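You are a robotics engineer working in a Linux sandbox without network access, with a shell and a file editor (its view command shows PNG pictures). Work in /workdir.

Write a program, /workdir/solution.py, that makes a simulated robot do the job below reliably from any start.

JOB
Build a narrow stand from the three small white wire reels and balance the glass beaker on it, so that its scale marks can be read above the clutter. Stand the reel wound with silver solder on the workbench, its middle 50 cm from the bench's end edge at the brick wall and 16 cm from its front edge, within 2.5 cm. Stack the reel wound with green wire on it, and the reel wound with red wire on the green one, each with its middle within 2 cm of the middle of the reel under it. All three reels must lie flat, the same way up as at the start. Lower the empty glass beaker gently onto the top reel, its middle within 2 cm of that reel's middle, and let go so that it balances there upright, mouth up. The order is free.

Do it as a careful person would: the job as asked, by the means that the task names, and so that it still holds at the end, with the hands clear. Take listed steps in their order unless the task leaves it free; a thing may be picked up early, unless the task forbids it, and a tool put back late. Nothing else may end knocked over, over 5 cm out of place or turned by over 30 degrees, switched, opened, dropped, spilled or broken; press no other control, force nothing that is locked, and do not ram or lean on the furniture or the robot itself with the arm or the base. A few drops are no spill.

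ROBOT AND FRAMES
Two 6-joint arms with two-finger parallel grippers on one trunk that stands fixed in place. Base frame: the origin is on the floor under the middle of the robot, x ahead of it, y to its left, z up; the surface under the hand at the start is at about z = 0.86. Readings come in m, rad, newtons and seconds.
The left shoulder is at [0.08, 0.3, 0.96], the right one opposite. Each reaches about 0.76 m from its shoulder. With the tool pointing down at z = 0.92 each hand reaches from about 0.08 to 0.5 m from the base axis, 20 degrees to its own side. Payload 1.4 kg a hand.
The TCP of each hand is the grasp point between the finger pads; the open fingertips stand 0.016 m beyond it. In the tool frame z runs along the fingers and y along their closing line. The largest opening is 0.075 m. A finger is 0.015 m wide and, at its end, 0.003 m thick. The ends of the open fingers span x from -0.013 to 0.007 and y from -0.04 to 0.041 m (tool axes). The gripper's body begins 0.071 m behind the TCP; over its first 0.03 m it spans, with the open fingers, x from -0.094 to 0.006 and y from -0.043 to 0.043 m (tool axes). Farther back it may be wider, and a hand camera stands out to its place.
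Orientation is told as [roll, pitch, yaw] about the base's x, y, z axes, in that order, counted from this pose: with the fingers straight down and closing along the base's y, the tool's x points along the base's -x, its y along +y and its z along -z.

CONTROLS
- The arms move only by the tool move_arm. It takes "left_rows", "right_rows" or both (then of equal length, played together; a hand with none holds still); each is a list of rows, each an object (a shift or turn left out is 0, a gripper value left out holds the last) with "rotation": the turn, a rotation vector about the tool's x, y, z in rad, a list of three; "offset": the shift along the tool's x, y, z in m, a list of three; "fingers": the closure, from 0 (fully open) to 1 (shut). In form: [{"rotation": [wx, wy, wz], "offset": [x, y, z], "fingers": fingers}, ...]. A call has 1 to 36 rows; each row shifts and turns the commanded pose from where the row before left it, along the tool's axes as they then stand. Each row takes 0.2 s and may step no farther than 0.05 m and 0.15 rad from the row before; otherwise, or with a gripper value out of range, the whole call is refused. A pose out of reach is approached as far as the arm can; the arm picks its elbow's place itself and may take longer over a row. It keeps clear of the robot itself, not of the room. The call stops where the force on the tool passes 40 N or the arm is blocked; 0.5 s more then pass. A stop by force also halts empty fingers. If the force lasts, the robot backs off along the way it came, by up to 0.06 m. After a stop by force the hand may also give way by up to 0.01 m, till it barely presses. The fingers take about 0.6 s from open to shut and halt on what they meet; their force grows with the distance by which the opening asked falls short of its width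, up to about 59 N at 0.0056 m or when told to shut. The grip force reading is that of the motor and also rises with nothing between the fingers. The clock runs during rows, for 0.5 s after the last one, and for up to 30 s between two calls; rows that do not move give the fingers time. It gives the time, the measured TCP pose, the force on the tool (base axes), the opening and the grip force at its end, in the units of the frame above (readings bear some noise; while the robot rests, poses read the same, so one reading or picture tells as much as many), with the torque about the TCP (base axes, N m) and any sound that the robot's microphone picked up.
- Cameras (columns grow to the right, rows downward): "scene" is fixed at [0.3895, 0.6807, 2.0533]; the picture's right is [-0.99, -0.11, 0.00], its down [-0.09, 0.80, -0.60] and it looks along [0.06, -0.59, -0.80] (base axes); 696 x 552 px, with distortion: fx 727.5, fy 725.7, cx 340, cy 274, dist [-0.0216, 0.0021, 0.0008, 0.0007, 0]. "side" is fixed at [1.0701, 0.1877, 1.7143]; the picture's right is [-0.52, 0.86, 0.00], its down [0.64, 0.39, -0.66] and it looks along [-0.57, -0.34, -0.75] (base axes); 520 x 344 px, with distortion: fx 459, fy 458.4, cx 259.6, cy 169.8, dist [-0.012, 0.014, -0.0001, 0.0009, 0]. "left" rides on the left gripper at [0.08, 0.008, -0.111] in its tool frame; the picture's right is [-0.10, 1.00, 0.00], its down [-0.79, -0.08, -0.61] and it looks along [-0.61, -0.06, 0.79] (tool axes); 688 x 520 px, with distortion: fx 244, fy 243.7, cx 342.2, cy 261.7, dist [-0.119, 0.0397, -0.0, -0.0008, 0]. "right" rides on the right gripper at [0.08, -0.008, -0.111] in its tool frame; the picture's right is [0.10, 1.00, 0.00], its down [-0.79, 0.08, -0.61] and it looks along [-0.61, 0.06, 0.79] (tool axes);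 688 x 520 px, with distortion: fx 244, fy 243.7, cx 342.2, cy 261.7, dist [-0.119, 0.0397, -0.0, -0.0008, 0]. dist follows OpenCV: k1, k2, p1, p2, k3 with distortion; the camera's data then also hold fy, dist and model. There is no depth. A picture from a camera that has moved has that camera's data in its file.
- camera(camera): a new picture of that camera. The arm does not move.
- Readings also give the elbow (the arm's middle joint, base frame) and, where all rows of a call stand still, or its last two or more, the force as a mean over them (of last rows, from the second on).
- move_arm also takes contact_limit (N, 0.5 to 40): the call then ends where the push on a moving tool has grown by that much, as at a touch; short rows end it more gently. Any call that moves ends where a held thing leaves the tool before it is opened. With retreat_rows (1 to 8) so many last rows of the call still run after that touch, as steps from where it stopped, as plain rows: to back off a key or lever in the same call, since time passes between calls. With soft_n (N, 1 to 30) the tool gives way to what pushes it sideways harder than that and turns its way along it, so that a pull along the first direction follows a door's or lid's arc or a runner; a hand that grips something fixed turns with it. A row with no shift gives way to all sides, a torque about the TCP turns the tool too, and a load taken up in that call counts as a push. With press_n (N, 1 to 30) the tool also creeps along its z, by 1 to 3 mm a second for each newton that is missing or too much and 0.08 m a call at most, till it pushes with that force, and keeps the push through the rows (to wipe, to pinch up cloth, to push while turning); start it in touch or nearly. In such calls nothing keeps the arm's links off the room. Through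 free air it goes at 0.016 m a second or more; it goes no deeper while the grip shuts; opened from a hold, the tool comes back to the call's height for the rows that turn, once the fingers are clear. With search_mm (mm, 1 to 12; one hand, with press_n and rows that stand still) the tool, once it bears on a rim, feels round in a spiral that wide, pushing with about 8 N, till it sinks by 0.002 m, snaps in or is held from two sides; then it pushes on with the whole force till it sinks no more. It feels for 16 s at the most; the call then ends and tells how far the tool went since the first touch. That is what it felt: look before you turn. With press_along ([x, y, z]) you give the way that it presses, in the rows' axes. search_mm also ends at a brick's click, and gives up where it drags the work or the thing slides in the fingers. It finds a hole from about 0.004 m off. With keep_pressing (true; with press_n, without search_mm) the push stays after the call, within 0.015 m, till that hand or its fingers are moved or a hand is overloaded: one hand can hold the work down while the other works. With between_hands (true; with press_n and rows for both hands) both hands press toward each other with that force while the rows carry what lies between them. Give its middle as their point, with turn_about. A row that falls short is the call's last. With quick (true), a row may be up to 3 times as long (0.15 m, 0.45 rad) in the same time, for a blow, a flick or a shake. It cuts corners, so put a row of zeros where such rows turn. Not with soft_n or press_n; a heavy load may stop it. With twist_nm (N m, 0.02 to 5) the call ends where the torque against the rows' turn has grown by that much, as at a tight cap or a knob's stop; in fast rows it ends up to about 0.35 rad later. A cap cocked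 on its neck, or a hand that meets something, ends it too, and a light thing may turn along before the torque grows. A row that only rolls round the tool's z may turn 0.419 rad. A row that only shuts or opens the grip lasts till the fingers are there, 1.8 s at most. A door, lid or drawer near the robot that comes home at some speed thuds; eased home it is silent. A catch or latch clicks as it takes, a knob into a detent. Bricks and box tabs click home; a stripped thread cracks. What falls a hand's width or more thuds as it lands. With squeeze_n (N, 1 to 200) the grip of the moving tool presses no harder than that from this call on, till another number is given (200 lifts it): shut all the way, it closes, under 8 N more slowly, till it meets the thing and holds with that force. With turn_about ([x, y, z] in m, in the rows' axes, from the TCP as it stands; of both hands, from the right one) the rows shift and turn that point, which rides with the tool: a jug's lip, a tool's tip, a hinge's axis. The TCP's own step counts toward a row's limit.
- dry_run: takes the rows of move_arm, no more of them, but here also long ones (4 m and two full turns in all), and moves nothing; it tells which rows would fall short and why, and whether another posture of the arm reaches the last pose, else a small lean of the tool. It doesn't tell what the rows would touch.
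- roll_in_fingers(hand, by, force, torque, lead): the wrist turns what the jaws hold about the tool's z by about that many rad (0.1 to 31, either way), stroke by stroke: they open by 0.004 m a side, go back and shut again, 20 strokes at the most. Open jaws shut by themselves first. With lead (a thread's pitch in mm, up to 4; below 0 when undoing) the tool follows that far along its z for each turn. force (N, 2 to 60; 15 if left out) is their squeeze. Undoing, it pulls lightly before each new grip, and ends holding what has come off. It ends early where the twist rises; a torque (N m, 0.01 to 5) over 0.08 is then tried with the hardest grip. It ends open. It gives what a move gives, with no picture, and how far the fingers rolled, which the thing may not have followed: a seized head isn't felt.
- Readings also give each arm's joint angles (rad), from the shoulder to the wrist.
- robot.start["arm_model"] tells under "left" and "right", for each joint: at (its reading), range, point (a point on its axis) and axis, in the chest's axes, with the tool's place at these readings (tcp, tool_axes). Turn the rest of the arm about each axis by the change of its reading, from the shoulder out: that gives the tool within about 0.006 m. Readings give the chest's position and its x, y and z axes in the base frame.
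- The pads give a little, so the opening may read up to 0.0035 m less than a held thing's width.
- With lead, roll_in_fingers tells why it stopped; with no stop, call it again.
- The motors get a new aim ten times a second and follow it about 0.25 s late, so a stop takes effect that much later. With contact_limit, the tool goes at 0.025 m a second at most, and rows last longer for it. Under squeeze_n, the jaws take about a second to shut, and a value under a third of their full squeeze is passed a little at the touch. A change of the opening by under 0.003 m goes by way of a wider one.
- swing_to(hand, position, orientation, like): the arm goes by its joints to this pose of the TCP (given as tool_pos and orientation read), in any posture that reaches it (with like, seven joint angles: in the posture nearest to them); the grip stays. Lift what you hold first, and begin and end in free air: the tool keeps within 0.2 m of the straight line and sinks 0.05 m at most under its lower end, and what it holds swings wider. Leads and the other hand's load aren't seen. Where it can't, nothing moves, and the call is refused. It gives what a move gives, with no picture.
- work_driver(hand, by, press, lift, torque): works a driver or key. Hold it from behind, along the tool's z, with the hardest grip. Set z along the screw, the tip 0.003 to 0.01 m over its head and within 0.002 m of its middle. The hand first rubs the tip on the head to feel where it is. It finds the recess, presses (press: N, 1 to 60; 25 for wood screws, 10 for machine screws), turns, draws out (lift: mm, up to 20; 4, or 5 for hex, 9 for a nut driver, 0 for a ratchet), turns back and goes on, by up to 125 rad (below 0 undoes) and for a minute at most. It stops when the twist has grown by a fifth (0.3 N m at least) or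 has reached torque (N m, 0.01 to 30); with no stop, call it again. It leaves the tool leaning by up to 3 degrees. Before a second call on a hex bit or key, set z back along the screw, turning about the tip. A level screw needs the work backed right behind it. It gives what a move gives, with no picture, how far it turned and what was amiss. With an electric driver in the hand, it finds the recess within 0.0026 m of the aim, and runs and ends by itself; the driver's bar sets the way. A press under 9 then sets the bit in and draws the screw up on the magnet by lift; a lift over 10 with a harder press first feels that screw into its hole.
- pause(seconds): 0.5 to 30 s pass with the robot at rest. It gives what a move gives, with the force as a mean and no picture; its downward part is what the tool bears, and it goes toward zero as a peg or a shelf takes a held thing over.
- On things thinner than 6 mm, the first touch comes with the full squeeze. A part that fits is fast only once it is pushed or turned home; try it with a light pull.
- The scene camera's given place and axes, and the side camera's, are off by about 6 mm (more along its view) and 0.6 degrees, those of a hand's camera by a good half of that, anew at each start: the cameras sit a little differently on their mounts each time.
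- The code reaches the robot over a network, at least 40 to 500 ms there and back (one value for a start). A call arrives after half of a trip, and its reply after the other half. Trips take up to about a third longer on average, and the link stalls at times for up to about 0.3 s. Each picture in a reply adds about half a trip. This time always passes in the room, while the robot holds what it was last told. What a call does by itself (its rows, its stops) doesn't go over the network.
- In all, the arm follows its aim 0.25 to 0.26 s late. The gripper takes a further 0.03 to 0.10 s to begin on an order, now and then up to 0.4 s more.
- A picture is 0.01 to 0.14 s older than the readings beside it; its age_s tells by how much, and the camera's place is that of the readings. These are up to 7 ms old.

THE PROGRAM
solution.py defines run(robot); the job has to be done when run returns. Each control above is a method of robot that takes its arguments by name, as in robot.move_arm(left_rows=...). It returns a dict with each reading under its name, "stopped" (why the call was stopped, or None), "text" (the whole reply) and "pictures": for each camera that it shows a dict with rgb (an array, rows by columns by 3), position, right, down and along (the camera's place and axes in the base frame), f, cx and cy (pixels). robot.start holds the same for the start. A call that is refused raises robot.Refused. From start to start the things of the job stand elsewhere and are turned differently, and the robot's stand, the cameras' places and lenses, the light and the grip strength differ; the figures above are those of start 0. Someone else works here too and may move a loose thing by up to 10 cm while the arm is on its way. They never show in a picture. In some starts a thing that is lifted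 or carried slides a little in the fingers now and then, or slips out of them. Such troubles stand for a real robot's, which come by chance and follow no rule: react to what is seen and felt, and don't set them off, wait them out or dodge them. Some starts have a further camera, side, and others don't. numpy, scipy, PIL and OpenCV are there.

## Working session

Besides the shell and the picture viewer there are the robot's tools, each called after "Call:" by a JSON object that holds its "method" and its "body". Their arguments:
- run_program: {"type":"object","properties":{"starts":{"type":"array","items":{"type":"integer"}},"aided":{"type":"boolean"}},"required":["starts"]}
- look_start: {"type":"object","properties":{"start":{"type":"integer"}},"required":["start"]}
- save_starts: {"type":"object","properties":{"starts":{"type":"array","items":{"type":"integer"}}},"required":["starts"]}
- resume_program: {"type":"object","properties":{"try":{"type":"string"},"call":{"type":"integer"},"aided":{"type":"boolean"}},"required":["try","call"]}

Start 0 reads:
time: 0.0
left_tool_pos: [0.3938, 0.2994, 0.8876]
left_orientation: [0.007, 0.016, -0.01]
left_contact_force: [-0.5, -0.1, -0.3]
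left_ft_torque: [0.02, -0.02, -0.03]
left_gripper_width: 0.0751
left_grasp_force: 0.1
left_joint angles: [0.005, 0.466, 0.0, 1.62, 1.072, 1.578, -0.005]
left_elbow: [0.199, 0.2991, 1.196]
right_tool_pos: [0.4003, -0.3, 0.8855]
right_orientation: [-0.007, -0.014, 0.009]
right_contact_force: [-0.1, 0.4, 0.1]
right_ft_torque: [0.0, 0.0, -0.02]
right_gripper_width: 0.0751
right_grasp_force: 0.1
right_joint angles: [0.003, 0.466, 0.0, 1.625, 1.038, 1.578, -0.005]
right_elbow: [0.1981, -0.299, 1.1959]
chest position: [-0.0001, -0.0001, 0.96]
chest axes: [[1.0, 0.0, 0.0], [0.0, 1.0, 0.0], [0.0, 0.0, 1.0]]
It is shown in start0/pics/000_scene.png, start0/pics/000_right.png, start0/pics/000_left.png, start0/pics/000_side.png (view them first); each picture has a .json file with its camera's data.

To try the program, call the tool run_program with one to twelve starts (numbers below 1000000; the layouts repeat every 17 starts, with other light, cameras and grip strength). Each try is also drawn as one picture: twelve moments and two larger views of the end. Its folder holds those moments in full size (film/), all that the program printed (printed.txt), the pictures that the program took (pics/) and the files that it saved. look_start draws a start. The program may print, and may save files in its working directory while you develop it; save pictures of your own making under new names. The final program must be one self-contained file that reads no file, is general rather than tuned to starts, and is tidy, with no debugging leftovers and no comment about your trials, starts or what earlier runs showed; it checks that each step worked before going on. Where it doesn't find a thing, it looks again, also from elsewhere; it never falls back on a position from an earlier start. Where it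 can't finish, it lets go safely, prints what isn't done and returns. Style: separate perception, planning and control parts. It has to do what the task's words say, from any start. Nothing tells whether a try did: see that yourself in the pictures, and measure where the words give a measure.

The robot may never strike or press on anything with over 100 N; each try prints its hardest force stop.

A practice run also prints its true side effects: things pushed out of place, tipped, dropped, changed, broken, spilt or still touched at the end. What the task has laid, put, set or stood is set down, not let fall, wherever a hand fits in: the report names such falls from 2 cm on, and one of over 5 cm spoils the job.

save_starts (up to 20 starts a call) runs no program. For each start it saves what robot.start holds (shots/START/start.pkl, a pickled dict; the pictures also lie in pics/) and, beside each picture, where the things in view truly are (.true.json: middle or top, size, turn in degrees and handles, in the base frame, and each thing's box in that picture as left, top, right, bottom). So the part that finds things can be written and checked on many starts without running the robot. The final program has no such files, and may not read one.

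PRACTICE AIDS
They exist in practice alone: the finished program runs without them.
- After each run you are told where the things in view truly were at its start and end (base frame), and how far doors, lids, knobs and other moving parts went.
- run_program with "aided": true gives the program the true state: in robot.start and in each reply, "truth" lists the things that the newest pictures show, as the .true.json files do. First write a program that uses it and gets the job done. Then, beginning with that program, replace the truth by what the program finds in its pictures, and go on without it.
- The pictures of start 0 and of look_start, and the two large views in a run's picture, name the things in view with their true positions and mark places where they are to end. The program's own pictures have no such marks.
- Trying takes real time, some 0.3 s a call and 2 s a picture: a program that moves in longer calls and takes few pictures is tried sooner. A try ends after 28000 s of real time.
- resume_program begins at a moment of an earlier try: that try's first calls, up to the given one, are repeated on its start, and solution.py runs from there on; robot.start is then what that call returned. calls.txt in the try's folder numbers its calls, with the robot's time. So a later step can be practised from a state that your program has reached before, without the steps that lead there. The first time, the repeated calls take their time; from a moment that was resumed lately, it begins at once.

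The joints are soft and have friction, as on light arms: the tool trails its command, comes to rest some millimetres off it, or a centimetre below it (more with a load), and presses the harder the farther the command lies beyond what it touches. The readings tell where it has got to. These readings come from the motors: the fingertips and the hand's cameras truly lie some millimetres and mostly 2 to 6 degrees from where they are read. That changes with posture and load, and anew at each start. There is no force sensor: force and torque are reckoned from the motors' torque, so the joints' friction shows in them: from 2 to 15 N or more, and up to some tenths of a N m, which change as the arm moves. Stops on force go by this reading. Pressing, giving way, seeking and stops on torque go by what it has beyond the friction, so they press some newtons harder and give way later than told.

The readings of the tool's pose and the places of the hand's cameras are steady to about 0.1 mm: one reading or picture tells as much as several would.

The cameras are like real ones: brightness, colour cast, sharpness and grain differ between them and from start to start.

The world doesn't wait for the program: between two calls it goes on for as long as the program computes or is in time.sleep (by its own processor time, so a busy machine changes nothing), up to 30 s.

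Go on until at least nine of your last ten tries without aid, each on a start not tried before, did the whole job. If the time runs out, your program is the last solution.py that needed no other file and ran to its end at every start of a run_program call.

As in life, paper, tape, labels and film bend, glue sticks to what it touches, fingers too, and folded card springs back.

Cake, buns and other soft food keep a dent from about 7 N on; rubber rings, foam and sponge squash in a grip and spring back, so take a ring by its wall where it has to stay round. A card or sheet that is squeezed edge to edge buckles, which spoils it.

```bash
cd /workdir; ls -laR . | head -50; cat start0/pics/*.json; nproc; free -g; python3 -c "import cv2, numpy, scipy, sys; print(cv2.__version__, numpy.__version__, scipy.__version__, sys.version)"; pip list 2>/dev/null
```

```text
.:
total 16
drwxr-xr-x  4 agent agent 4096 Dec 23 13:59 .
drwxr-xr-x 22 root  root  4096 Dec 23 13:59 ..
drwxr-xr-x  2 agent agent 4096 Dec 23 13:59 pics
drwxr-xr-x  3 agent agent 4096 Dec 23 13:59 start0

./pics:
total 8
drwxr-xr-x 2 agent agent 4096 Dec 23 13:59 .
drwxr-xr-x 4 agent agent 4096 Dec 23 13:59 ..

./start0:
total 12
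drwxr-xr-x 3 agent agent 4096 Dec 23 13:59 .
drwxr-xr-x 4 agent agent 4096 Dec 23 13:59 ..
drwxr-xr-x 2 agent agent 4096 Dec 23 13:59 pics

./start0/pics:
total 1712
drwxr-xr-x 2 agent agent   4096 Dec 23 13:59 .
drwxr-xr-x 3 agent agent   4096 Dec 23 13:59 ..
-rw-r--r-- 1 agent agent    274 Jan  1  1970 000_left.json
-rw-r--r-- 1 agent agent 474993 Jan  1  1970 000_left.png
-rw-r--r-- 1 agent agent    276 Jan  1  1970 000_right.json
-rw-r--r-- 1 agent agent 453541 Jan  1  1970 000_right.png
-rw-r--r-- 1 agent agent    277 Jan  1  1970 000_scene.json
-rw-r--r-- 1 agent agent 506290 Jan  1  1970 000_scene.png
-rw-r--r-- 1 agent agent    274 Jan  1  1970 000_side.json
-rw-r--r-- 1 agent agent 289057 Jan  1  1970 000_side.png
{"position": [0.3159, 0.3081, 1.0001], "right": [0.1079, 0.9942, 0.004], "down": [0.7964, -0.0889, 0.5982], "along": [0.5951, -0.0614, -0.8013], "f": 244.0, "cx": 342.2, "cy": 261.7, "fy": 243.7, "dist": [-0.119, 0.0397, -0.0, -0.0008, 0], "model": "radial", "age_s": 0.103}{"position": [0.3185, -0.3078, 0.9962], "right": [-0.1064, 0.9943, -0.0077], "down": [0.7789, 0.0881, 0.6209], "along": [0.6181, 0.0601, -0.7838], "f": 244.0, "cx": 342.2, "cy": 261.7, "fy": 243.7, "dist": [-0.119, 0.0397, -0.0, -0.0008, 0], "model": "radial", "age_s": 0.095}{"position": [0.3895, 0.6807, 2.0533], "right": [-0.9941, -0.1085, 0.0], "down": [-0.0871, 0.7985, -0.5957], "along": [0.0646, -0.5922, -0.8032], "f": 727.5, "cx": 340.0, "cy": 274.0, "fy": 725.7, "dist": [-0.0216, 0.0021, 0.0008, 0.0007, 0], "model": "radial", "age_s": 0.118}{"position": [1.0701, 0.1877, 1.7143], "right": [-0.5157, 0.8567, 0.0], "down": [0.641, 0.3858, -0.6636], "along": [-0.5685, -0.3422, -0.7481], "f": 459.0, "cx": 259.6, "cy": 169.8, "fy": 458.4, "dist": [-0.012, 0.014, -0.0001, 0.0009, 0], "model":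 "radial", "age_s": 0.105}2
               total        used        free      shared  buff/cache   available
Mem:               3           0           3           0           0           3
Swap:              0           0           0
4.12.0 2.3.5 1.16.1 3.13.15 (main, Aug  5 2026, 12:25:43) [GCC 15.3.0]
```

View /workdir/start0/pics/000_scene.png

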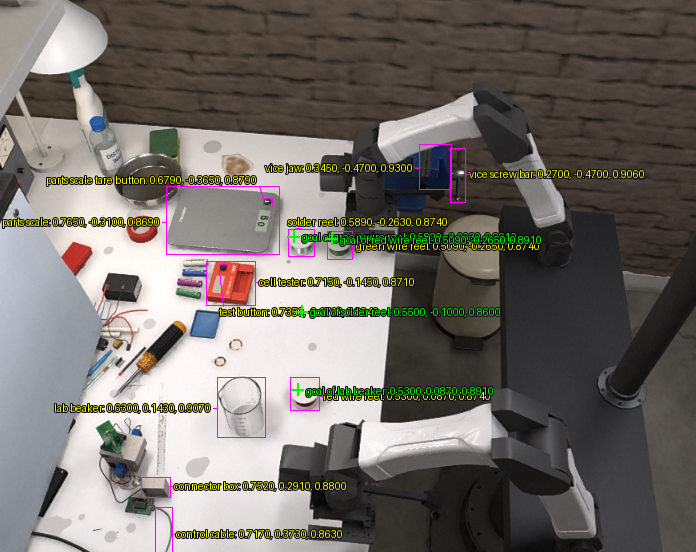

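View /workdir/start0/pics/000_right.png

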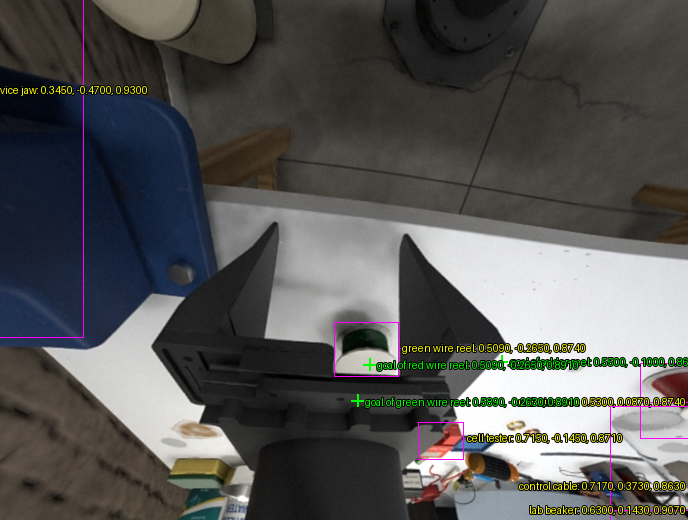

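View /workdir/start0/pics/000_left.png

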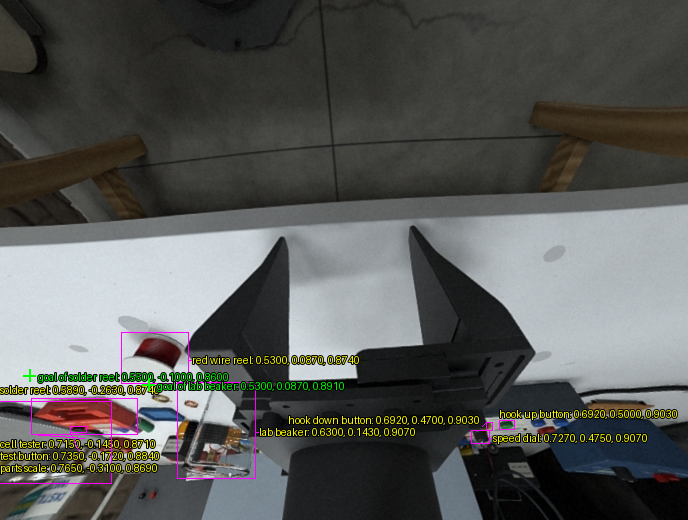

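View /workdir/start0/pics/000_side.png

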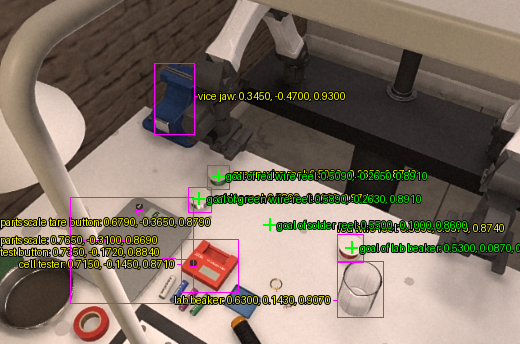

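Call:
{"method": "save_starts", "body": {"starts": [0,1,2,3,4,5,6,7,8,9,10,11,12,13,14,15,16]}}

```text
shots/0: start.pkl, pics/000_scene.true.json, pics/000_right.true.json, pics/000_left.true.json, pics/000_side.true.json
shots/1: start.pkl, pics/000_scene.true.json, pics/000_right.true.json, pics/000_left.true.json, pics/000_side.true.json
shots/2: start.pkl, pics/000_scene.true.json, pics/000_right.true.json, pics/000_left.true.json, pics/000_side.true.json
shots/3: start.pkl, pics/000_scene.true.json, pics/000_right.true.json, pics/000_left.true.json, pics/000_side.true.json
shots/4: start.pkl, pics/000_scene.true.json, pics/000_right.true.json, pics/000_left.true.json, pics/000_side.true.json
shots/5: start.pkl, pics/000_scene.true.json, pics/000_right.true.json, pics/000_left.true.json, pics/000_side.true.json
shots/6: start.pkl, pics/000_scene.true.json, pics/000_right.true.json, pics/000_left.true.json, pics/000_side.true.json
shots/7: start.pkl, pics/000_scene.true.json, pics/000_right.true.json, pics/000_left.true.json, pics/000_side.true.json
shots/8: start.pkl, pics/000_scene.true.json, pics/000_right.true.json, pics/000_left.true.json, pics/000_side.true.json
shots/9: start.pkl, pics/000_scene.true.json, pics/000_right.true.json, pics/000_left.true.json, pics/000_side.true.json
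shots/10: start.pkl, pics/000_scene.true.json, pics/000_right.true.json, pics/000_left.true.json, pics/000_side.true.json
shots/11: start.pkl, pics/000_scene.true.json, pics/000_right.true.json, pics/000_left.true.json, pics/000_side.true.json
shots/12: start.pkl, pics/000_scene.true.json, pics/000_right.true.json, pics/000_left.true.json, pics/000_side.true.json
shots/13: start.pkl, pics/000_scene.true.json, pics/000_right.true.json, pics/000_left.true.json, pics/000_side.true.json
shots/14: start.pkl, pics/000_scene.true.json, pics/000_right.true.json, pics/000_left.true.json, pics/000_side.true.json
shots/15: start.pkl, pics/000_scene.true.json, pics/000_right.true.json, pics/000_left.true.json, pics/000_side.true.json
shots/16: start.pkl, pics/000_scene.true.json, pics/000_right.true.json, pics/000_left.true.json, pics/000_side.true.json
```

```bash
cd /workdir; ls shots/0 shots/0/pics; cat shots/0/pics/000_scene.true.json; echo; python3 -c "
import pickle,pprint
d=pickle.load(open('shots/0/start.pkl','rb'))
for k,v in d.items():
    if k=='pictures':
        for c,p in v.items(): print(c,{a:(b if a!='rgb' else b.shape) for a,b in p.items()})
    else: print(k, repr(v))
"
```

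```text
shots/0:
pics
start.pkl

shots/0/pics:
000_left.json
000_left.png
000_left.true.json
000_right.json
000_right.png
000_right.true.json
000_scene.json
000_scene.png
000_scene.true.json
000_side.json
000_side.png
000_side.true.json
{"time_s": 0.0, "things": [{"name": "solder reel", "centre": [0.589, -0.263, 0.874], "size": [0.052, 0.052, 0.028], "yaw": 95.0, "tilt": 0, "foot_top_z": [0.86, 0.888], "box": [288, 229, 314, 256]}, {"name": "workbench right end", "top": [0.58, -0.27, 0.86], "size": [0.6, 0.22], "yaw": -90.0}, {"name": "green wire reel", "centre": [0.509, -0.265, 0.874], "size": [0.052, 0.052, 0.028], "yaw": 23.0, "tilt": 0, "foot_top_z": [0.86, 0.888], "box": [327, 231, 352, 259]}, {"name": "red wire reel", "centre": [0.53, 0.087, 0.874], "size": [0.052, 0.052, 0.028], "yaw": 154.0, "tilt": 0, "foot_top_z": [0.86, 0.888], "box": [290, 377, 319, 410]}, {"name": "lab beaker", "centre": [0.63, 0.143, 0.907], "size": [0.075, 0.071, 0.095], "yaw": -177.0, "tilt": 0, "foot_top_z": [0.86, 0.955], "box": [217, 377, 265, 437]}, {"name": "vice jaw", "centre": [0.345, -0.47, 0.93], "moves": "slides", "axis": [-1.0, 0.0, 0.0], "now": 0.0, "shut_open": [0.0, 0.08], "box": [419, 144, 451, 189]}, {"name": "vice screw bar", "centre": [0.27, -0.47, 0.906], "handles": [[0.268, -0.47, 0.906]], "moves": "turns", "axis": [-1.0, 0.0, 0.0], "pivot": [0.286, -0.47, 0.906], "now": 0.0, "shut_open": [0.0, 200.0], "box": [450, 148, 465, 202]}, {"name": "parts scale tare button", "centre": [0.679, -0.365, 0.879], "handles": [[0.679, -0.365, 0.881]], "moves": "slides", "axis": [0.0, 0.0, -1.0], "now": -0.0, "shut_open": [0.0, 0.002], "box": [263, 198, 272, 205]}, {"name": "control cable", "centre": [0.717, 0.373, 0.863], "corners": [[0.751, 0.32, 0.863], [0.708, 0.444, 0.87], [0.708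, 0.444, 0.87], [0.729, 0.324, 0.862]], "top_z": 0.87, "box": [155, 507, 172, 556]}, {"name": "hook down button", "centre": [0.692, 0.47, 0.903], "handles": [[0.692, 0.47, 0.906]], "moves": "slides", "axis": [0.0, 0.0, -1.0], "now": -0.0, "shut_open": [0.0, 0.003]}, {"name": "cell tester", "centre": [0.715, -0.145, 0.871], "size": [0.09, 0.08, 0.022], "yaw": -90.0, "tilt": 0, "foot_top_z": [0.86, 0.882], "box": [206, 261, 255, 305]}, {"name": "connector box", "centre": [0.752, 0.291, 0.88], "size": [0.02, 0.04, 0.04], "yaw": -85.0, "tilt": 0, "foot_top_z": [0.86, 0.9], "box": [141, 477, 170, 497]}, {"name": "test button", "centre": [0.735, -0.172, 0.884], "handles": [[0.735, -0.172, 0.887]], "moves": "slides", "axis": [0.0, 0.0, -1.0], "now": -0.0, "shut_open": [0.0, 0.003], "box": [219, 264, 227, 271]}, {"name": "hook up button", "centre": [0.692, 0.5, 0.903], "handles": [[0.692, 0.5, 0.906]], "moves": "slides", "axis": [0.0, 0.0, -1.0], "now": -0.0, "shut_open": [0.0, 0.003]}, {"name": "parts scale", "centre": [0.765, -0.31, 0.869], "size": [0.17, 0.22, 0.018], "yaw": -90.0, "tilt": 0, "foot_top_z": [0.86, 0.878], "box": [166, 186, 279, 254]}, {"name": "speed dial", "centre": [0.727, 0.475, 0.907], "handles": [[0.727, 0.475, 0.911]], "moves": "turns", "axis": [0.0, 0.0, -1.0], "pivot": [0.727, 0.475, 0.9], "now": -0.0, "shut_open": [-60.0, 60.0]}]}
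stopped None
text 'time: 0.0\nleft_tool_pos: [0.3938, 0.2994, 0.8876]\nleft_orientation: [0.007, 0.016, -0.01]\nleft_contact_force: [-0.5, -0.1, -0.3]\nleft_ft_torque: [0.02, -0.02, -0.03]\nleft_gripper_width: 0.0751\nleft_grasp_force: 0.1\nleft_joint angles: [0.005, 0.466, 0.0, 1.62, 1.072, 1.578, -0.005]\nleft_elbow: [0.199, 0.2991, 1.196]\nright_tool_pos: [0.4003, -0.3, 0.8855]\nright_orientation: [-0.007, -0.014, 0.009]\nright_contact_force: [-0.1, 0.4, 0.1]\nright_ft_torque: [0.0, 0.0, -0.02]\nright_gripper_width: 0.0751\nright_grasp_force: 0.1\nright_joint angles: [0.003, 0.466, 0.0, 1.625, 1.038, 1.578, -0.005]\nright_elbow: [0.1981, -0.299, 1.1959]\nchest position: [-0.0001, -0.0001, 0.96]\nchest axes: [[1.0, 0.0, 0.0], [0.0, 1.0, 0.0], [0.0, 0.0, 1.0]]'
time 0.0
left_tool_pos [0.3938, 0.2994, 0.8876]
left_orientation [0.007, 0.016, -0.01]
left_contact_force [-0.5, -0.1, -0.3]
left_ft_torque [0.02, -0.02, -0.03]
left_gripper_width 0.0751
left_grasp_force 0.1
left_joint angles [0.005, 0.466, 0.0, 1.62, 1.072, 1.578, -0.005]
left_elbow [0.199, 0.2991, 1.196]
right_tool_pos [0.4003, -0.3, 0.8855]
right_orientation [-0.007, -0.014, 0.009]
right_contact_force [-0.1, 0.4, 0.1]
right_ft_torque [0.0, 0.0, -0.02]
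right_gripper_width 0.0751
right_grasp_force 0.1
right_joint angles [0.003, 0.466, 0.0, 1.625, 1.038, 1.578, -0.005]
right_elbow [0.1981, -0.299, 1.1959]
chest position [-0.0001, -0.0001, 0.96]
chest axes [[1.0, 0.0, 0.0], [0.0, 1.0, 0.0], [0.0, 0.0, 1.0]]
scene {'position': array([0.3895, 0.6807, 2.0533]), 'right': array([-0.9941, -0.1085,  0.    ]), 'down': array([-0.0871,  0.7985, -0.5957]), 'along': array([ 0.0646, -0.5922, -0.8032]), 'f': 727.5, 'cx': 340.0, 'cy': 274.0, 'fy': 725.7, 'dist': array([-0.0216,  0.0021,  0.0008,  0.0007,  0.    ]), 'model': 'radial', 'age_s': 0.118, 'rgb': (552, 696, 3)}
right {'position': array([ 0.3185, -0.3078,  0.9962]), 'right': array([-0.1064,  0.9943, -0.0077]), 'down': array([0.7789, 0.0881, 0.6209]), 'along': array([ 0.6181,  0.0601, -0.7838]), 'f': 244.0, 'cx': 342.2, 'cy': 261.7, 'fy': 243.7, 'dist': array([-0.119 ,  0.0397, -0.    , -0.0008,  0.    ]), 'model': 'radial', 'age_s': 0.095, 'rgb': (520, 688, 3)}
left {'position': array([0.3159, 0.3081, 1.0001]), 'right': array([0.1079, 0.9942, 0.004 ]), 'down': array([ 0.7964, -0.0889,  0.5982]), 'along': array([ 0.5951, -0.0614, -0.8013]), 'f': 244.0, 'cx': 342.2, 'cy': 261.7, 'fy': 243.7, 'dist': array([-0.119 ,  0.0397, -0.    , -0.0008,  0.    ]), 'model': 'radial', 'age_s': 0.103, 'rgb': (520, 688, 3)}
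side {'position': array([1.0701, 0.1877, 1.7143]), 'right': array([-0.5157,  0.8567,  0.    ]), 'down': array([ 0.641 ,  0.3858, -0.6636]), 'along': array([-0.5685, -0.3422, -0.7481]), 'f': 459.0, 'cx': 259.6, 'cy': 169.8, 'fy': 458.4, 'dist': array([-0.012 ,  0.014 , -0.0001,  0.0009,  0.    ]), 'model': 'radial', 'age_s': 0.105, 'rgb': (344, 520, 3)}
arm_model {'left': {'at': [0.00524, 0.4667, 0.0, 1.61932, 1.07146, 1.57708, -0.00471], 'range': [[-2.58309, 3.01942], [-1.53589, 2.05949], [0.0, 0.0], [0.03491, 3.05433], [-1.53589, 1.53589], [0.03491, 3.10669], [-2.05949, 2.05949]], 'point': [[0.06, 0.3, -0.0409], [0.08, 0.2999, 0.0], [0.08, 0.2999, 0.0], [0.1988, 0.2992, 0.2358], [0.4415, 0.2979, 0.1673], [0.4799, 0.2978, 0.0926], [0.4398, 0.2982, 0.058]], 'axis': [[0.0, 0.0, -1.0], [0.0053, 1.0, 0.0], [0.0, 0.0, 0.0], [0.0053, 1.0, 0.0], [0.0053, 1.0, 0.0], [0.9999, -0.0053, -0.0158], [0.0158, -0.0064, 0.9999]], 'slides': [False, False, False, False, False, False, False], 'tcp': [0.3938, 0.2995, -0.0723], 'tool_axes': [[-0.9998, 0.01, 0.0159], [0.0101, 0.9999, 0.0063], [-0.0158, 0.0064, -0.9999]]}, 'right': {'at': [0.00401, 0.4653, 0.0, 1.6249, 1.03812, 1.5769, -0.00559], 'range': [[-2.58309, 3.01942], [-1.53589, 2.05949], [0.0, 0.0], [0.03491, 3.05433], [-1.53589, 1.53589], [0.03491, 3.10669], [-2.05949, 2.05949]], 'point': [[0.06, -0.3, -0.0409], [0.08, -0.2999, 0.0], [0.08, -0.2999, 0.0], [0.1984, -0.2994, 0.2359], [0.4409, -0.2984, 0.1664], [0.4814, -0.2983, 0.0929], [0.4424, -0.2987, 0.0571]], 'axis': [[0.0, 0.0, 1.0], [-0.004, 1.0, 0.0], [0.0, 0.0, 0.0], [-0.004, 1.0, 0.0], [-0.004, 1.0, 0.0], [-0.9999, -0.004, -0.0132], [0.0133, -0.0061, -0.9999]], 'slides': [False, False, False, False, False, False, False], 'tcp': [0.4001, -0.2999, -0.0744], 'tool_axes': [[-0.9999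, -0.0095, -0.0132], [-0.0095, 0.9999, -0.0062], [0.0133, -0.0061, -0.9999]]}}
```

View /workdir/shots/0/pics/000_scene.png

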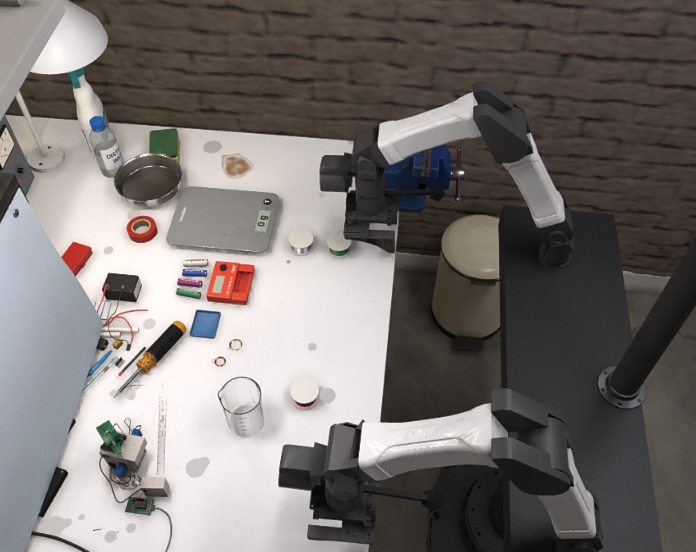

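```bash
cd /workdir; cat > common.py <<'E'
import pickle,json,numpy as np,glob,os,cv2
def load(s):
    d=pickle.load(open(f'/workdir/shots/{s}/start.pkl','rb'))
    t={}
    for f in glob.glob(f'/workdir/shots/{s}/pics/*.true.json'):
        for th in json.load(open(f))['things']:
            t.setdefault(th['name'],th)
    for th in json.load(open(f'/workdir/shots/{s}/pics/000_scene.true.json'))['things']: t[th['name']]=th
    return d,t
E
python3 -c "
from common import *
ims=[]
for s in range(17):
    d,t=load(s)
    print(s, list(d['pictures']), d['left_tool_pos'], d['right_tool_pos'], d['pictures']['scene']['position'], d['pictures']['scene']['along'], d['pictures']['scene']['f'], d['pictures']['scene']['rgb'].shape, d['pictures']['left']['f'],d['pictures']['left']['rgb'].shape)
    if 'side' in d['pictures']: print('   side', d['pictures']['side']['position'], d['pictures']['side']['along'], d['pictures']['side']['f'])
    for n in ['solder reel','green wire reel','red wire reel','lab beaker']:
        print('    ',n,t[n]['centre'],t[n]['size'],t[n]['yaw']) if n in t else print('   missing',n)
    print('    ',[ (k,v.get('top'),v.get('size'),v.get('yaw')) for k,v in t.items() if 'bench' in k], t['vice jaw']['centre'], t['vice jaw']['axis'])
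    ims.append(cv2.resize(d['pictures']['scene']['rgb'][:,:,::-1],(696,552)))
ims.append(ims[0]*0)
for k in range(3):
    cv2.imwrite(f'pics/m{k}.png',np.vstack([np.hstack(ims[k*6+i*3:k*6+i*3+3]) for i in range(2)]))
"
```

```text
0 ['scene', 'right', 'left', 'side'] [0.3938, 0.2994, 0.8876] [0.4003, -0.3, 0.8855] [0.3895 0.6807 2.0533] [ 0.0646 -0.5922 -0.8032] 727.5 (552, 696, 3) 244.0 (520, 688, 3)
   side [1.0701 0.1877 1.7143] [-0.5685 -0.3422 -0.7481] 459.0
     solder reel [0.589, -0.263, 0.874] [0.052, 0.052, 0.028] 95.0
     green wire reel [0.509, -0.265, 0.874] [0.052, 0.052, 0.028] 23.0
     red wire reel [0.53, 0.087, 0.874] [0.052, 0.052, 0.028] 154.0
     lab beaker [0.63, 0.143, 0.907] [0.075, 0.071, 0.095] -177.0
     [('workbench right end', [0.58, -0.27, 0.86], [0.6, 0.22], -90.0)] [0.345, -0.47, 0.93] [-1.0, 0.0, 0.0]
1 ['scene', 'right', 'left', 'side'] [0.3977, 0.2988, 0.8863] [0.3983, -0.2989, 0.8854] [0.8505 0.4631 1.683 ] [-0.4056 -0.5385 -0.7386] 679.0 (552, 696, 3) 244.0 (520, 688, 3)
   side [ 0.8975 -0.7031  1.6828] [-0.354   0.5356 -0.7667] 293.4
     solder reel [0.604, -0.218, 0.874] [0.052, 0.052, 0.028] -95.0
     green wire reel [0.53, -0.243, 0.874] [0.052, 0.052, 0.028] -84.0
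     red wire reel [0.526, 0.168, 0.874] [0.052, 0.052, 0.028] 162.0
     lab beaker [0.498, 0.064, 0.907] [0.075, 0.071, 0.095] 76.0
     [('workbench right end', [0.58, -0.27, 0.86], [0.6, 0.22], -90.0)] [0.345, -0.47, 0.93] [-1.0, 0.0, 0.0]
2 ['scene', 'right', 'left', 'side'] [0.3989, 0.2975, 0.8874] [0.3982, -0.3007, 0.8855] [0.4514 0.4285 1.8112] [ 0.052  -0.5159 -0.8551] 727.5 (552, 696, 3) 244.0 (520, 688, 3)
   side [ 1.0621 -0.2933  1.8113] [-0.5317  0.1301 -0.8369] 398.2
     solder reel [0.63, -0.232, 0.874] [0.052, 0.052, 0.028] 174.0
     green wire reel [0.539, -0.206, 0.874] [0.052, 0.052, 0.028] 30.0
     red wire reel [0.557, 0.089, 0.874] [0.052, 0.052, 0.028] -121.0
     lab beaker [0.658, 0.159, 0.907] [0.075, 0.071, 0.095] -116.0
     [('workbench right end', [0.63, -0.27, 0.86], [0.6, 0.22], -90.0)] [0.395, -0.47, 0.93] [-1.0, 0.0, 0.0]
3 ['scene', 'right', 'left', 'side'] [0.3974, 0.2996, 0.8864] [0.3978, -0.2986, 0.8851] [1.0469 0.4412 1.5664] [-0.5477 -0.5796 -0.6034] 717.7 (552, 696, 3) 244.0 (520, 688, 3)
   side [ 1.0585 -0.3606  1.8038] [-0.5597  0.1416 -0.8165] 413.5
     solder reel [0.594, -0.329, 0.874] [0.052, 0.052, 0.028] 50.0
     green wire reel [0.504, -0.323, 0.874] [0.052, 0.052, 0.028] 135.0
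     red wire reel [0.526, 0.039, 0.874] [0.052, 0.052, 0.028] -177.0
     lab beaker [0.692, 0.07, 0.907] [0.075, 0.071, 0.095] 163.0
     [('workbench right end', [0.58, -0.32, 0.86], [0.6, 0.22], -90.0)] [0.345, -0.52, 0.93] [-1.0, 0.0, 0.0]
4 ['scene', 'right', 'left', 'side'] [0.3954, 0.3001, 0.8872] [0.3984, -0.2994, 0.8846] [1.1323 0.2087 1.7131] [-0.5584 -0.3743 -0.7404] 669.9 (552, 696, 3) 244.0 (520, 688, 3)
   side [0.0295 0.6583 1.9555] [ 0.3536 -0.5423 -0.7622] 459.0
     solder reel [0.639, -0.291, 0.874] [0.052, 0.052, 0.028] 21.0
     green wire reel [0.539, -0.293, 0.874] [0.052, 0.052, 0.028] 129.0
     red wire reel [0.541, 0.041, 0.874] [0.052, 0.052, 0.028] 88.0
     lab beaker [0.714, 0.115, 0.907] [0.075, 0.071, 0.095] -60.0
     [('workbench right end', [0.63, -0.32, 0.86], [0.6, 0.22], -90.0)] [0.395, -0.52, 0.93] [-1.0, 0.0, 0.0]
5 ['scene', 'right', 'left', 'side'] [0.3977, 0.3001, 0.8871] [0.3999, -0.2989, 0.8857] [ 1.1536 -0.5751  1.5437] [-0.6707  0.3899 -0.631 ] 578.3 (552, 696, 3) 244.0 (520, 688, 3)
   side [0.0834 0.4018 1.7429] [ 0.3858 -0.5309 -0.7545] 459.0
     solder reel [0.596, -0.225, 0.874] [0.052, 0.052, 0.028] -131.0
     green wire reel [0.497, -0.247, 0.874] [0.052, 0.052, 0.028] -37.0
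     red wire reel [0.477, 0.05, 0.874] [0.052, 0.052, 0.028] 83.0
     lab beaker [0.54, 0.159, 0.907] [0.075, 0.071, 0.095] -62.0
     [('workbench right end', [0.58, -0.27, 0.86], [0.6, 0.22], -90.0)] [0.345, -0.47, 0.93] [-1.0, 0.0, 0.0]
6 ['scene', 'right', 'left', 'side'] [0.3985, 0.3031, 0.8862] [0.3893, -0.2217, 0.8854] [0.626  0.4839 1.7633] [-0.1412 -0.4992 -0.8549] 667.7 (552, 696, 3) 244.0 (520, 688, 3)
   side [ 1.0465 -0.4454  1.7408] [-0.4754  0.3396 -0.8116] 322.3
     solder reel [0.638, -0.201, 0.874] [0.052, 0.052, 0.028] -11.0
     green wire reel [0.548, -0.217, 0.874] [0.052, 0.052, 0.028] -44.0
     red wire reel [0.548, 0.112, 0.874] [0.052, 0.052, 0.028] -172.0
     lab beaker [0.598, 0.256, 0.907] [0.075, 0.071, 0.095] -145.0
     [('workbench right end', [0.63, -0.22, 0.86], [0.6, 0.22], -90.0)] [0.395, -0.42, 0.93] [-1.0, 0.0, 0.0]
7 ['scene', 'right', 'left', 'side'] [0.3977, 0.2997, 0.8862] [0.2017, -0.5185, 0.9865] [ 0.0123 -0.5579  1.8362] [ 0.4459  0.3941 -0.8037] 613.2 (552, 696, 3) 244.0 (520, 688, 3)
   side [ 0.9426 -0.3848  1.8359] [-0.5124  0.1541 -0.8448] 377.6
     solder reel [0.558, -0.314, 0.874] [0.052, 0.052, 0.028] 177.0
     green wire reel [0.446, -0.304, 0.874] [0.052, 0.052, 0.028] 42.0
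     red wire reel [0.436, 0.065, 0.874] [0.052, 0.052, 0.028] 111.0
     lab beaker [0.548, -0.001, 0.907] [0.075, 0.071, 0.095] -35.0
     [('workbench right end', [0.53, -0.32, 0.86], [0.6, 0.22], -90.0)] [0.295, -0.52, 0.93] [-1.0, 0.0, 0.0]
8 ['scene', 'right', 'left', 'side'] [0.3938, 0.3007, 0.8915] [0.3978, -0.3006, 0.8844] [0.418  0.446  1.7952] [ 0.054  -0.5361 -0.8424] 641.1 (552, 696, 3) 244.0 (520, 688, 3)
   side [ 1.0945 -0.2635  1.7953] [-0.5697  0.1007 -0.8156] 418.1
     solder reel [0.653, -0.293, 0.874] [0.052, 0.052, 0.028] 30.0
     green wire reel [0.545, -0.269, 0.874] [0.052, 0.052, 0.028] 1.0
     red wire reel [0.547, 0.084, 0.874] [0.052, 0.052, 0.028] -172.0
     lab beaker [0.588, 0.208, 0.907] [0.075, 0.071, 0.095] 8.0
     [('workbench right end', [0.63, -0.27, 0.86], [0.6, 0.22], -90.0)] [0.395, -0.47, 0.93] [-1.0, 0.0, 0.0]
9 ['scene', 'right', 'left', 'side'] [0.3935, 0.3002, 0.8914] [0.3974, -0.2982, 0.8851] [1.2092 0.1647 1.5902] [-0.7075 -0.3814 -0.595 ] 673.7 (552, 696, 3) 244.0 (520, 688, 3)
   side [ 1.0177 -0.6976  1.647 ] [-0.477   0.4862 -0.7322] 314.7
     solder reel [0.581, -0.308, 0.874] [0.052, 0.052, 0.028] 9.0
     green wire reel [0.471, -0.314, 0.874] [0.052, 0.052, 0.028] 149.0
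     red wire reel [0.492, 0.018, 0.874] [0.052, 0.052, 0.028] -99.0
     lab beaker [0.597, 0.074, 0.907] [0.075, 0.071, 0.095] -142.0
     [('workbench right end', [0.58, -0.32, 0.86], [0.6, 0.22], -90.0)] [0.345, -0.52, 0.93] [-1.0, 0.0, 0.0]
10 ['scene', 'right', 'left', 'side'] [0.3973, 0.2977, 0.8851] [0.397, -0.3, 0.8842] [1.1049 0.7888 1.7552] [-0.4435 -0.6666 -0.5992] 727.5 (552, 696, 3) 244.0 (520, 688, 3)
   side [ 1.1536 -0.5457  1.6271] [-0.5946  0.3862 -0.7052] 337.6
     solder reel [0.658, -0.273, 0.874] [0.052, 0.052, 0.028] 78.0
     green wire reel [0.533, -0.279, 0.874] [0.052, 0.052, 0.028] 48.0
     red wire reel [0.553, 0.117, 0.874] [0.052, 0.052, 0.028] -177.0
     lab beaker [0.685, 0.141, 0.907] [0.075, 0.071, 0.095] -44.0
     [('workbench right end', [0.63, -0.27, 0.86], [0.6, 0.22], -90.0)] [0.395, -0.47, 0.93] [-1.0, 0.0, 0.0]
11 ['scene', 'right', 'left', 'side'] [0.3941, 0.2995, 0.8904] [0.3971, -0.2972, 0.8852] [0.1602 0.4439 1.7423] [ 0.2823 -0.5064 -0.8148] 599.7 (552, 696, 3) 244.0 (520, 688, 3)
   side [0.7293 0.7158 1.9997] [-0.2143 -0.5813 -0.785 ] 459.0
     solder reel [0.602, -0.229, 0.874] [0.052, 0.052, 0.028] -8.0
     green wire reel [0.486, -0.23, 0.874] [0.052, 0.052, 0.028] -92.0
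     red wire reel [0.486, 0.125, 0.874] [0.052, 0.052, 0.028] 139.0
     lab beaker [0.607, 0.155, 0.907] [0.075, 0.071, 0.095] -108.0
     [('workbench right end', [0.58, -0.27, 0.86], [0.6, 0.22], -90.0)] [0.345, -0.47, 0.93] [-1.0, 0.0, 0.0]
12 ['scene', 'right', 'left', 'side'] [0.3929, 0.3008, 0.8907] [0.3961, -0.2993, 0.8849] [1.0622 0.1918 1.6783] [-0.6283 -0.3754 -0.6814] 690.3 (552, 696, 3) 244.0 (520, 688, 3)
   side [ 1.1514 -0.7394  1.9437] [-0.5082  0.4232 -0.7501] 451.1
     solder reel [0.56, -0.24, 0.874] [0.052, 0.052, 0.028] -90.0
     green wire reel [0.47, -0.268, 0.874] [0.052, 0.052, 0.028] 139.0
     red wire reel [0.472, 0.059, 0.874] [0.052, 0.052, 0.028] -96.0
     lab beaker [0.461, 0.165, 0.907] [0.075, 0.071, 0.095] -95.0
     [('workbench right end', [0.53, -0.27, 0.86], [0.6, 0.22], -90.0)] [0.295, -0.47, 0.93] [-1.0, 0.0, 0.0]
13 ['scene', 'right', 'left', 'side'] [0.398, 0.2979, 0.8868] [0.3066, -0.2996, 0.8841] [ 1.0038 -0.6107  1.629 ] [-0.5394  0.4399 -0.7181] 522.7 (552, 696, 3) 244.0 (520, 688, 3)
   side [0.6197 0.5928 1.6292] [-0.2467 -0.6963 -0.6741] 459.0
     solder reel [0.546, -0.272, 0.874] [0.052, 0.052, 0.028] -135.0
     green wire reel [0.423, -0.263, 0.874] [0.052, 0.052, 0.028] -51.0
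     red wire reel [0.453, 0.067, 0.874] [0.052, 0.052, 0.028] -95.0
     lab beaker [0.499, 0.16, 0.907] [0.075, 0.071, 0.095] -155.0
     [('workbench right end', [0.53, -0.27, 0.86], [0.6, 0.22], -90.0)] [0.295, -0.47, 0.93] [-1.0, 0.0, 0.0]
14 ['scene', 'right', 'left', 'side'] [0.3981, 0.3036, 0.8867] [0.3989, -0.3002, 0.8852] [0.9518 0.4548 1.634 ] [-0.4929 -0.5928 -0.6368] 706.0 (552, 696, 3) 244.0 (520, 688, 3)
   side [ 1.1096 -0.6788  1.5683] [-0.62    0.4374 -0.6513] 342.8
     solder reel [0.588, -0.281, 0.874] [0.052, 0.052, 0.028] 171.0
     green wire reel [0.487, -0.291, 0.874] [0.052, 0.052, 0.028] -167.0
     red wire reel [0.471, 0.039, 0.874] [0.052, 0.052, 0.028] -34.0
     lab beaker [0.585, 0.015, 0.907] [0.075, 0.071, 0.095] -177.0
     [('workbench right end', [0.58, -0.32, 0.86], [0.6, 0.22], -90.0)] [0.345, -0.52, 0.93] [-1.0, 0.0, 0.0]
15 ['scene', 'right', 'left', 'side'] [0.3966, 0.2977, 0.8896] [0.3913, -0.2206, 0.8887] [0.2166 0.3478 1.784 ] [ 0.3531 -0.4127 -0.8396] 727.5 (552, 696, 3) 244.0 (520, 688, 3)
   side [ 1.1657 -0.5214  1.586 ] [-0.59    0.4331 -0.6814] 337.5
     solder reel [0.635, -0.192, 0.874] [0.052, 0.052, 0.028] -44.0
     green wire reel [0.549, -0.172, 0.874] [0.052, 0.052, 0.028] -57.0
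     red wire reel [0.571, 0.172, 0.874] [0.052, 0.052, 0.028] 127.0
     lab beaker [0.715, 0.225, 0.907] [0.075, 0.071, 0.095] -147.0
     [('workbench right end', [0.63, -0.22, 0.86], [0.6, 0.22], -90.0)] [0.395, -0.42, 0.93] [-1.0, 0.0, 0.0]
16 ['scene', 'right', 'left', 'side'] [0.393, 0.2996, 0.8893] [0.3973, -0.2999, 0.8851] [0.6822 0.4349 1.7859] [-0.2488 -0.5398 -0.8042] 727.5 (552, 696, 3) 244.0 (520, 688, 3)
   side [ 1.0675 -0.3714  1.7859] [-0.5794  0.1467 -0.8018] 401.0
     solder reel [0.597, -0.324, 0.874] [0.052, 0.052, 0.028] 170.0
     green wire reel [0.494, -0.295, 0.874] [0.052, 0.052, 0.028] -57.0
     red wire reel [0.51, 0.088, 0.874] [0.052, 0.052, 0.028] -3.0
     lab beaker [0.535, 0.003, 0.907] [0.075, 0.071, 0.095] -94.0
     [('workbench right end', [0.58, -0.32, 0.86], [0.6, 0.22], -90.0)] [0.345, -0.52, 0.93] [-1.0, 0.0, 0.0]
```

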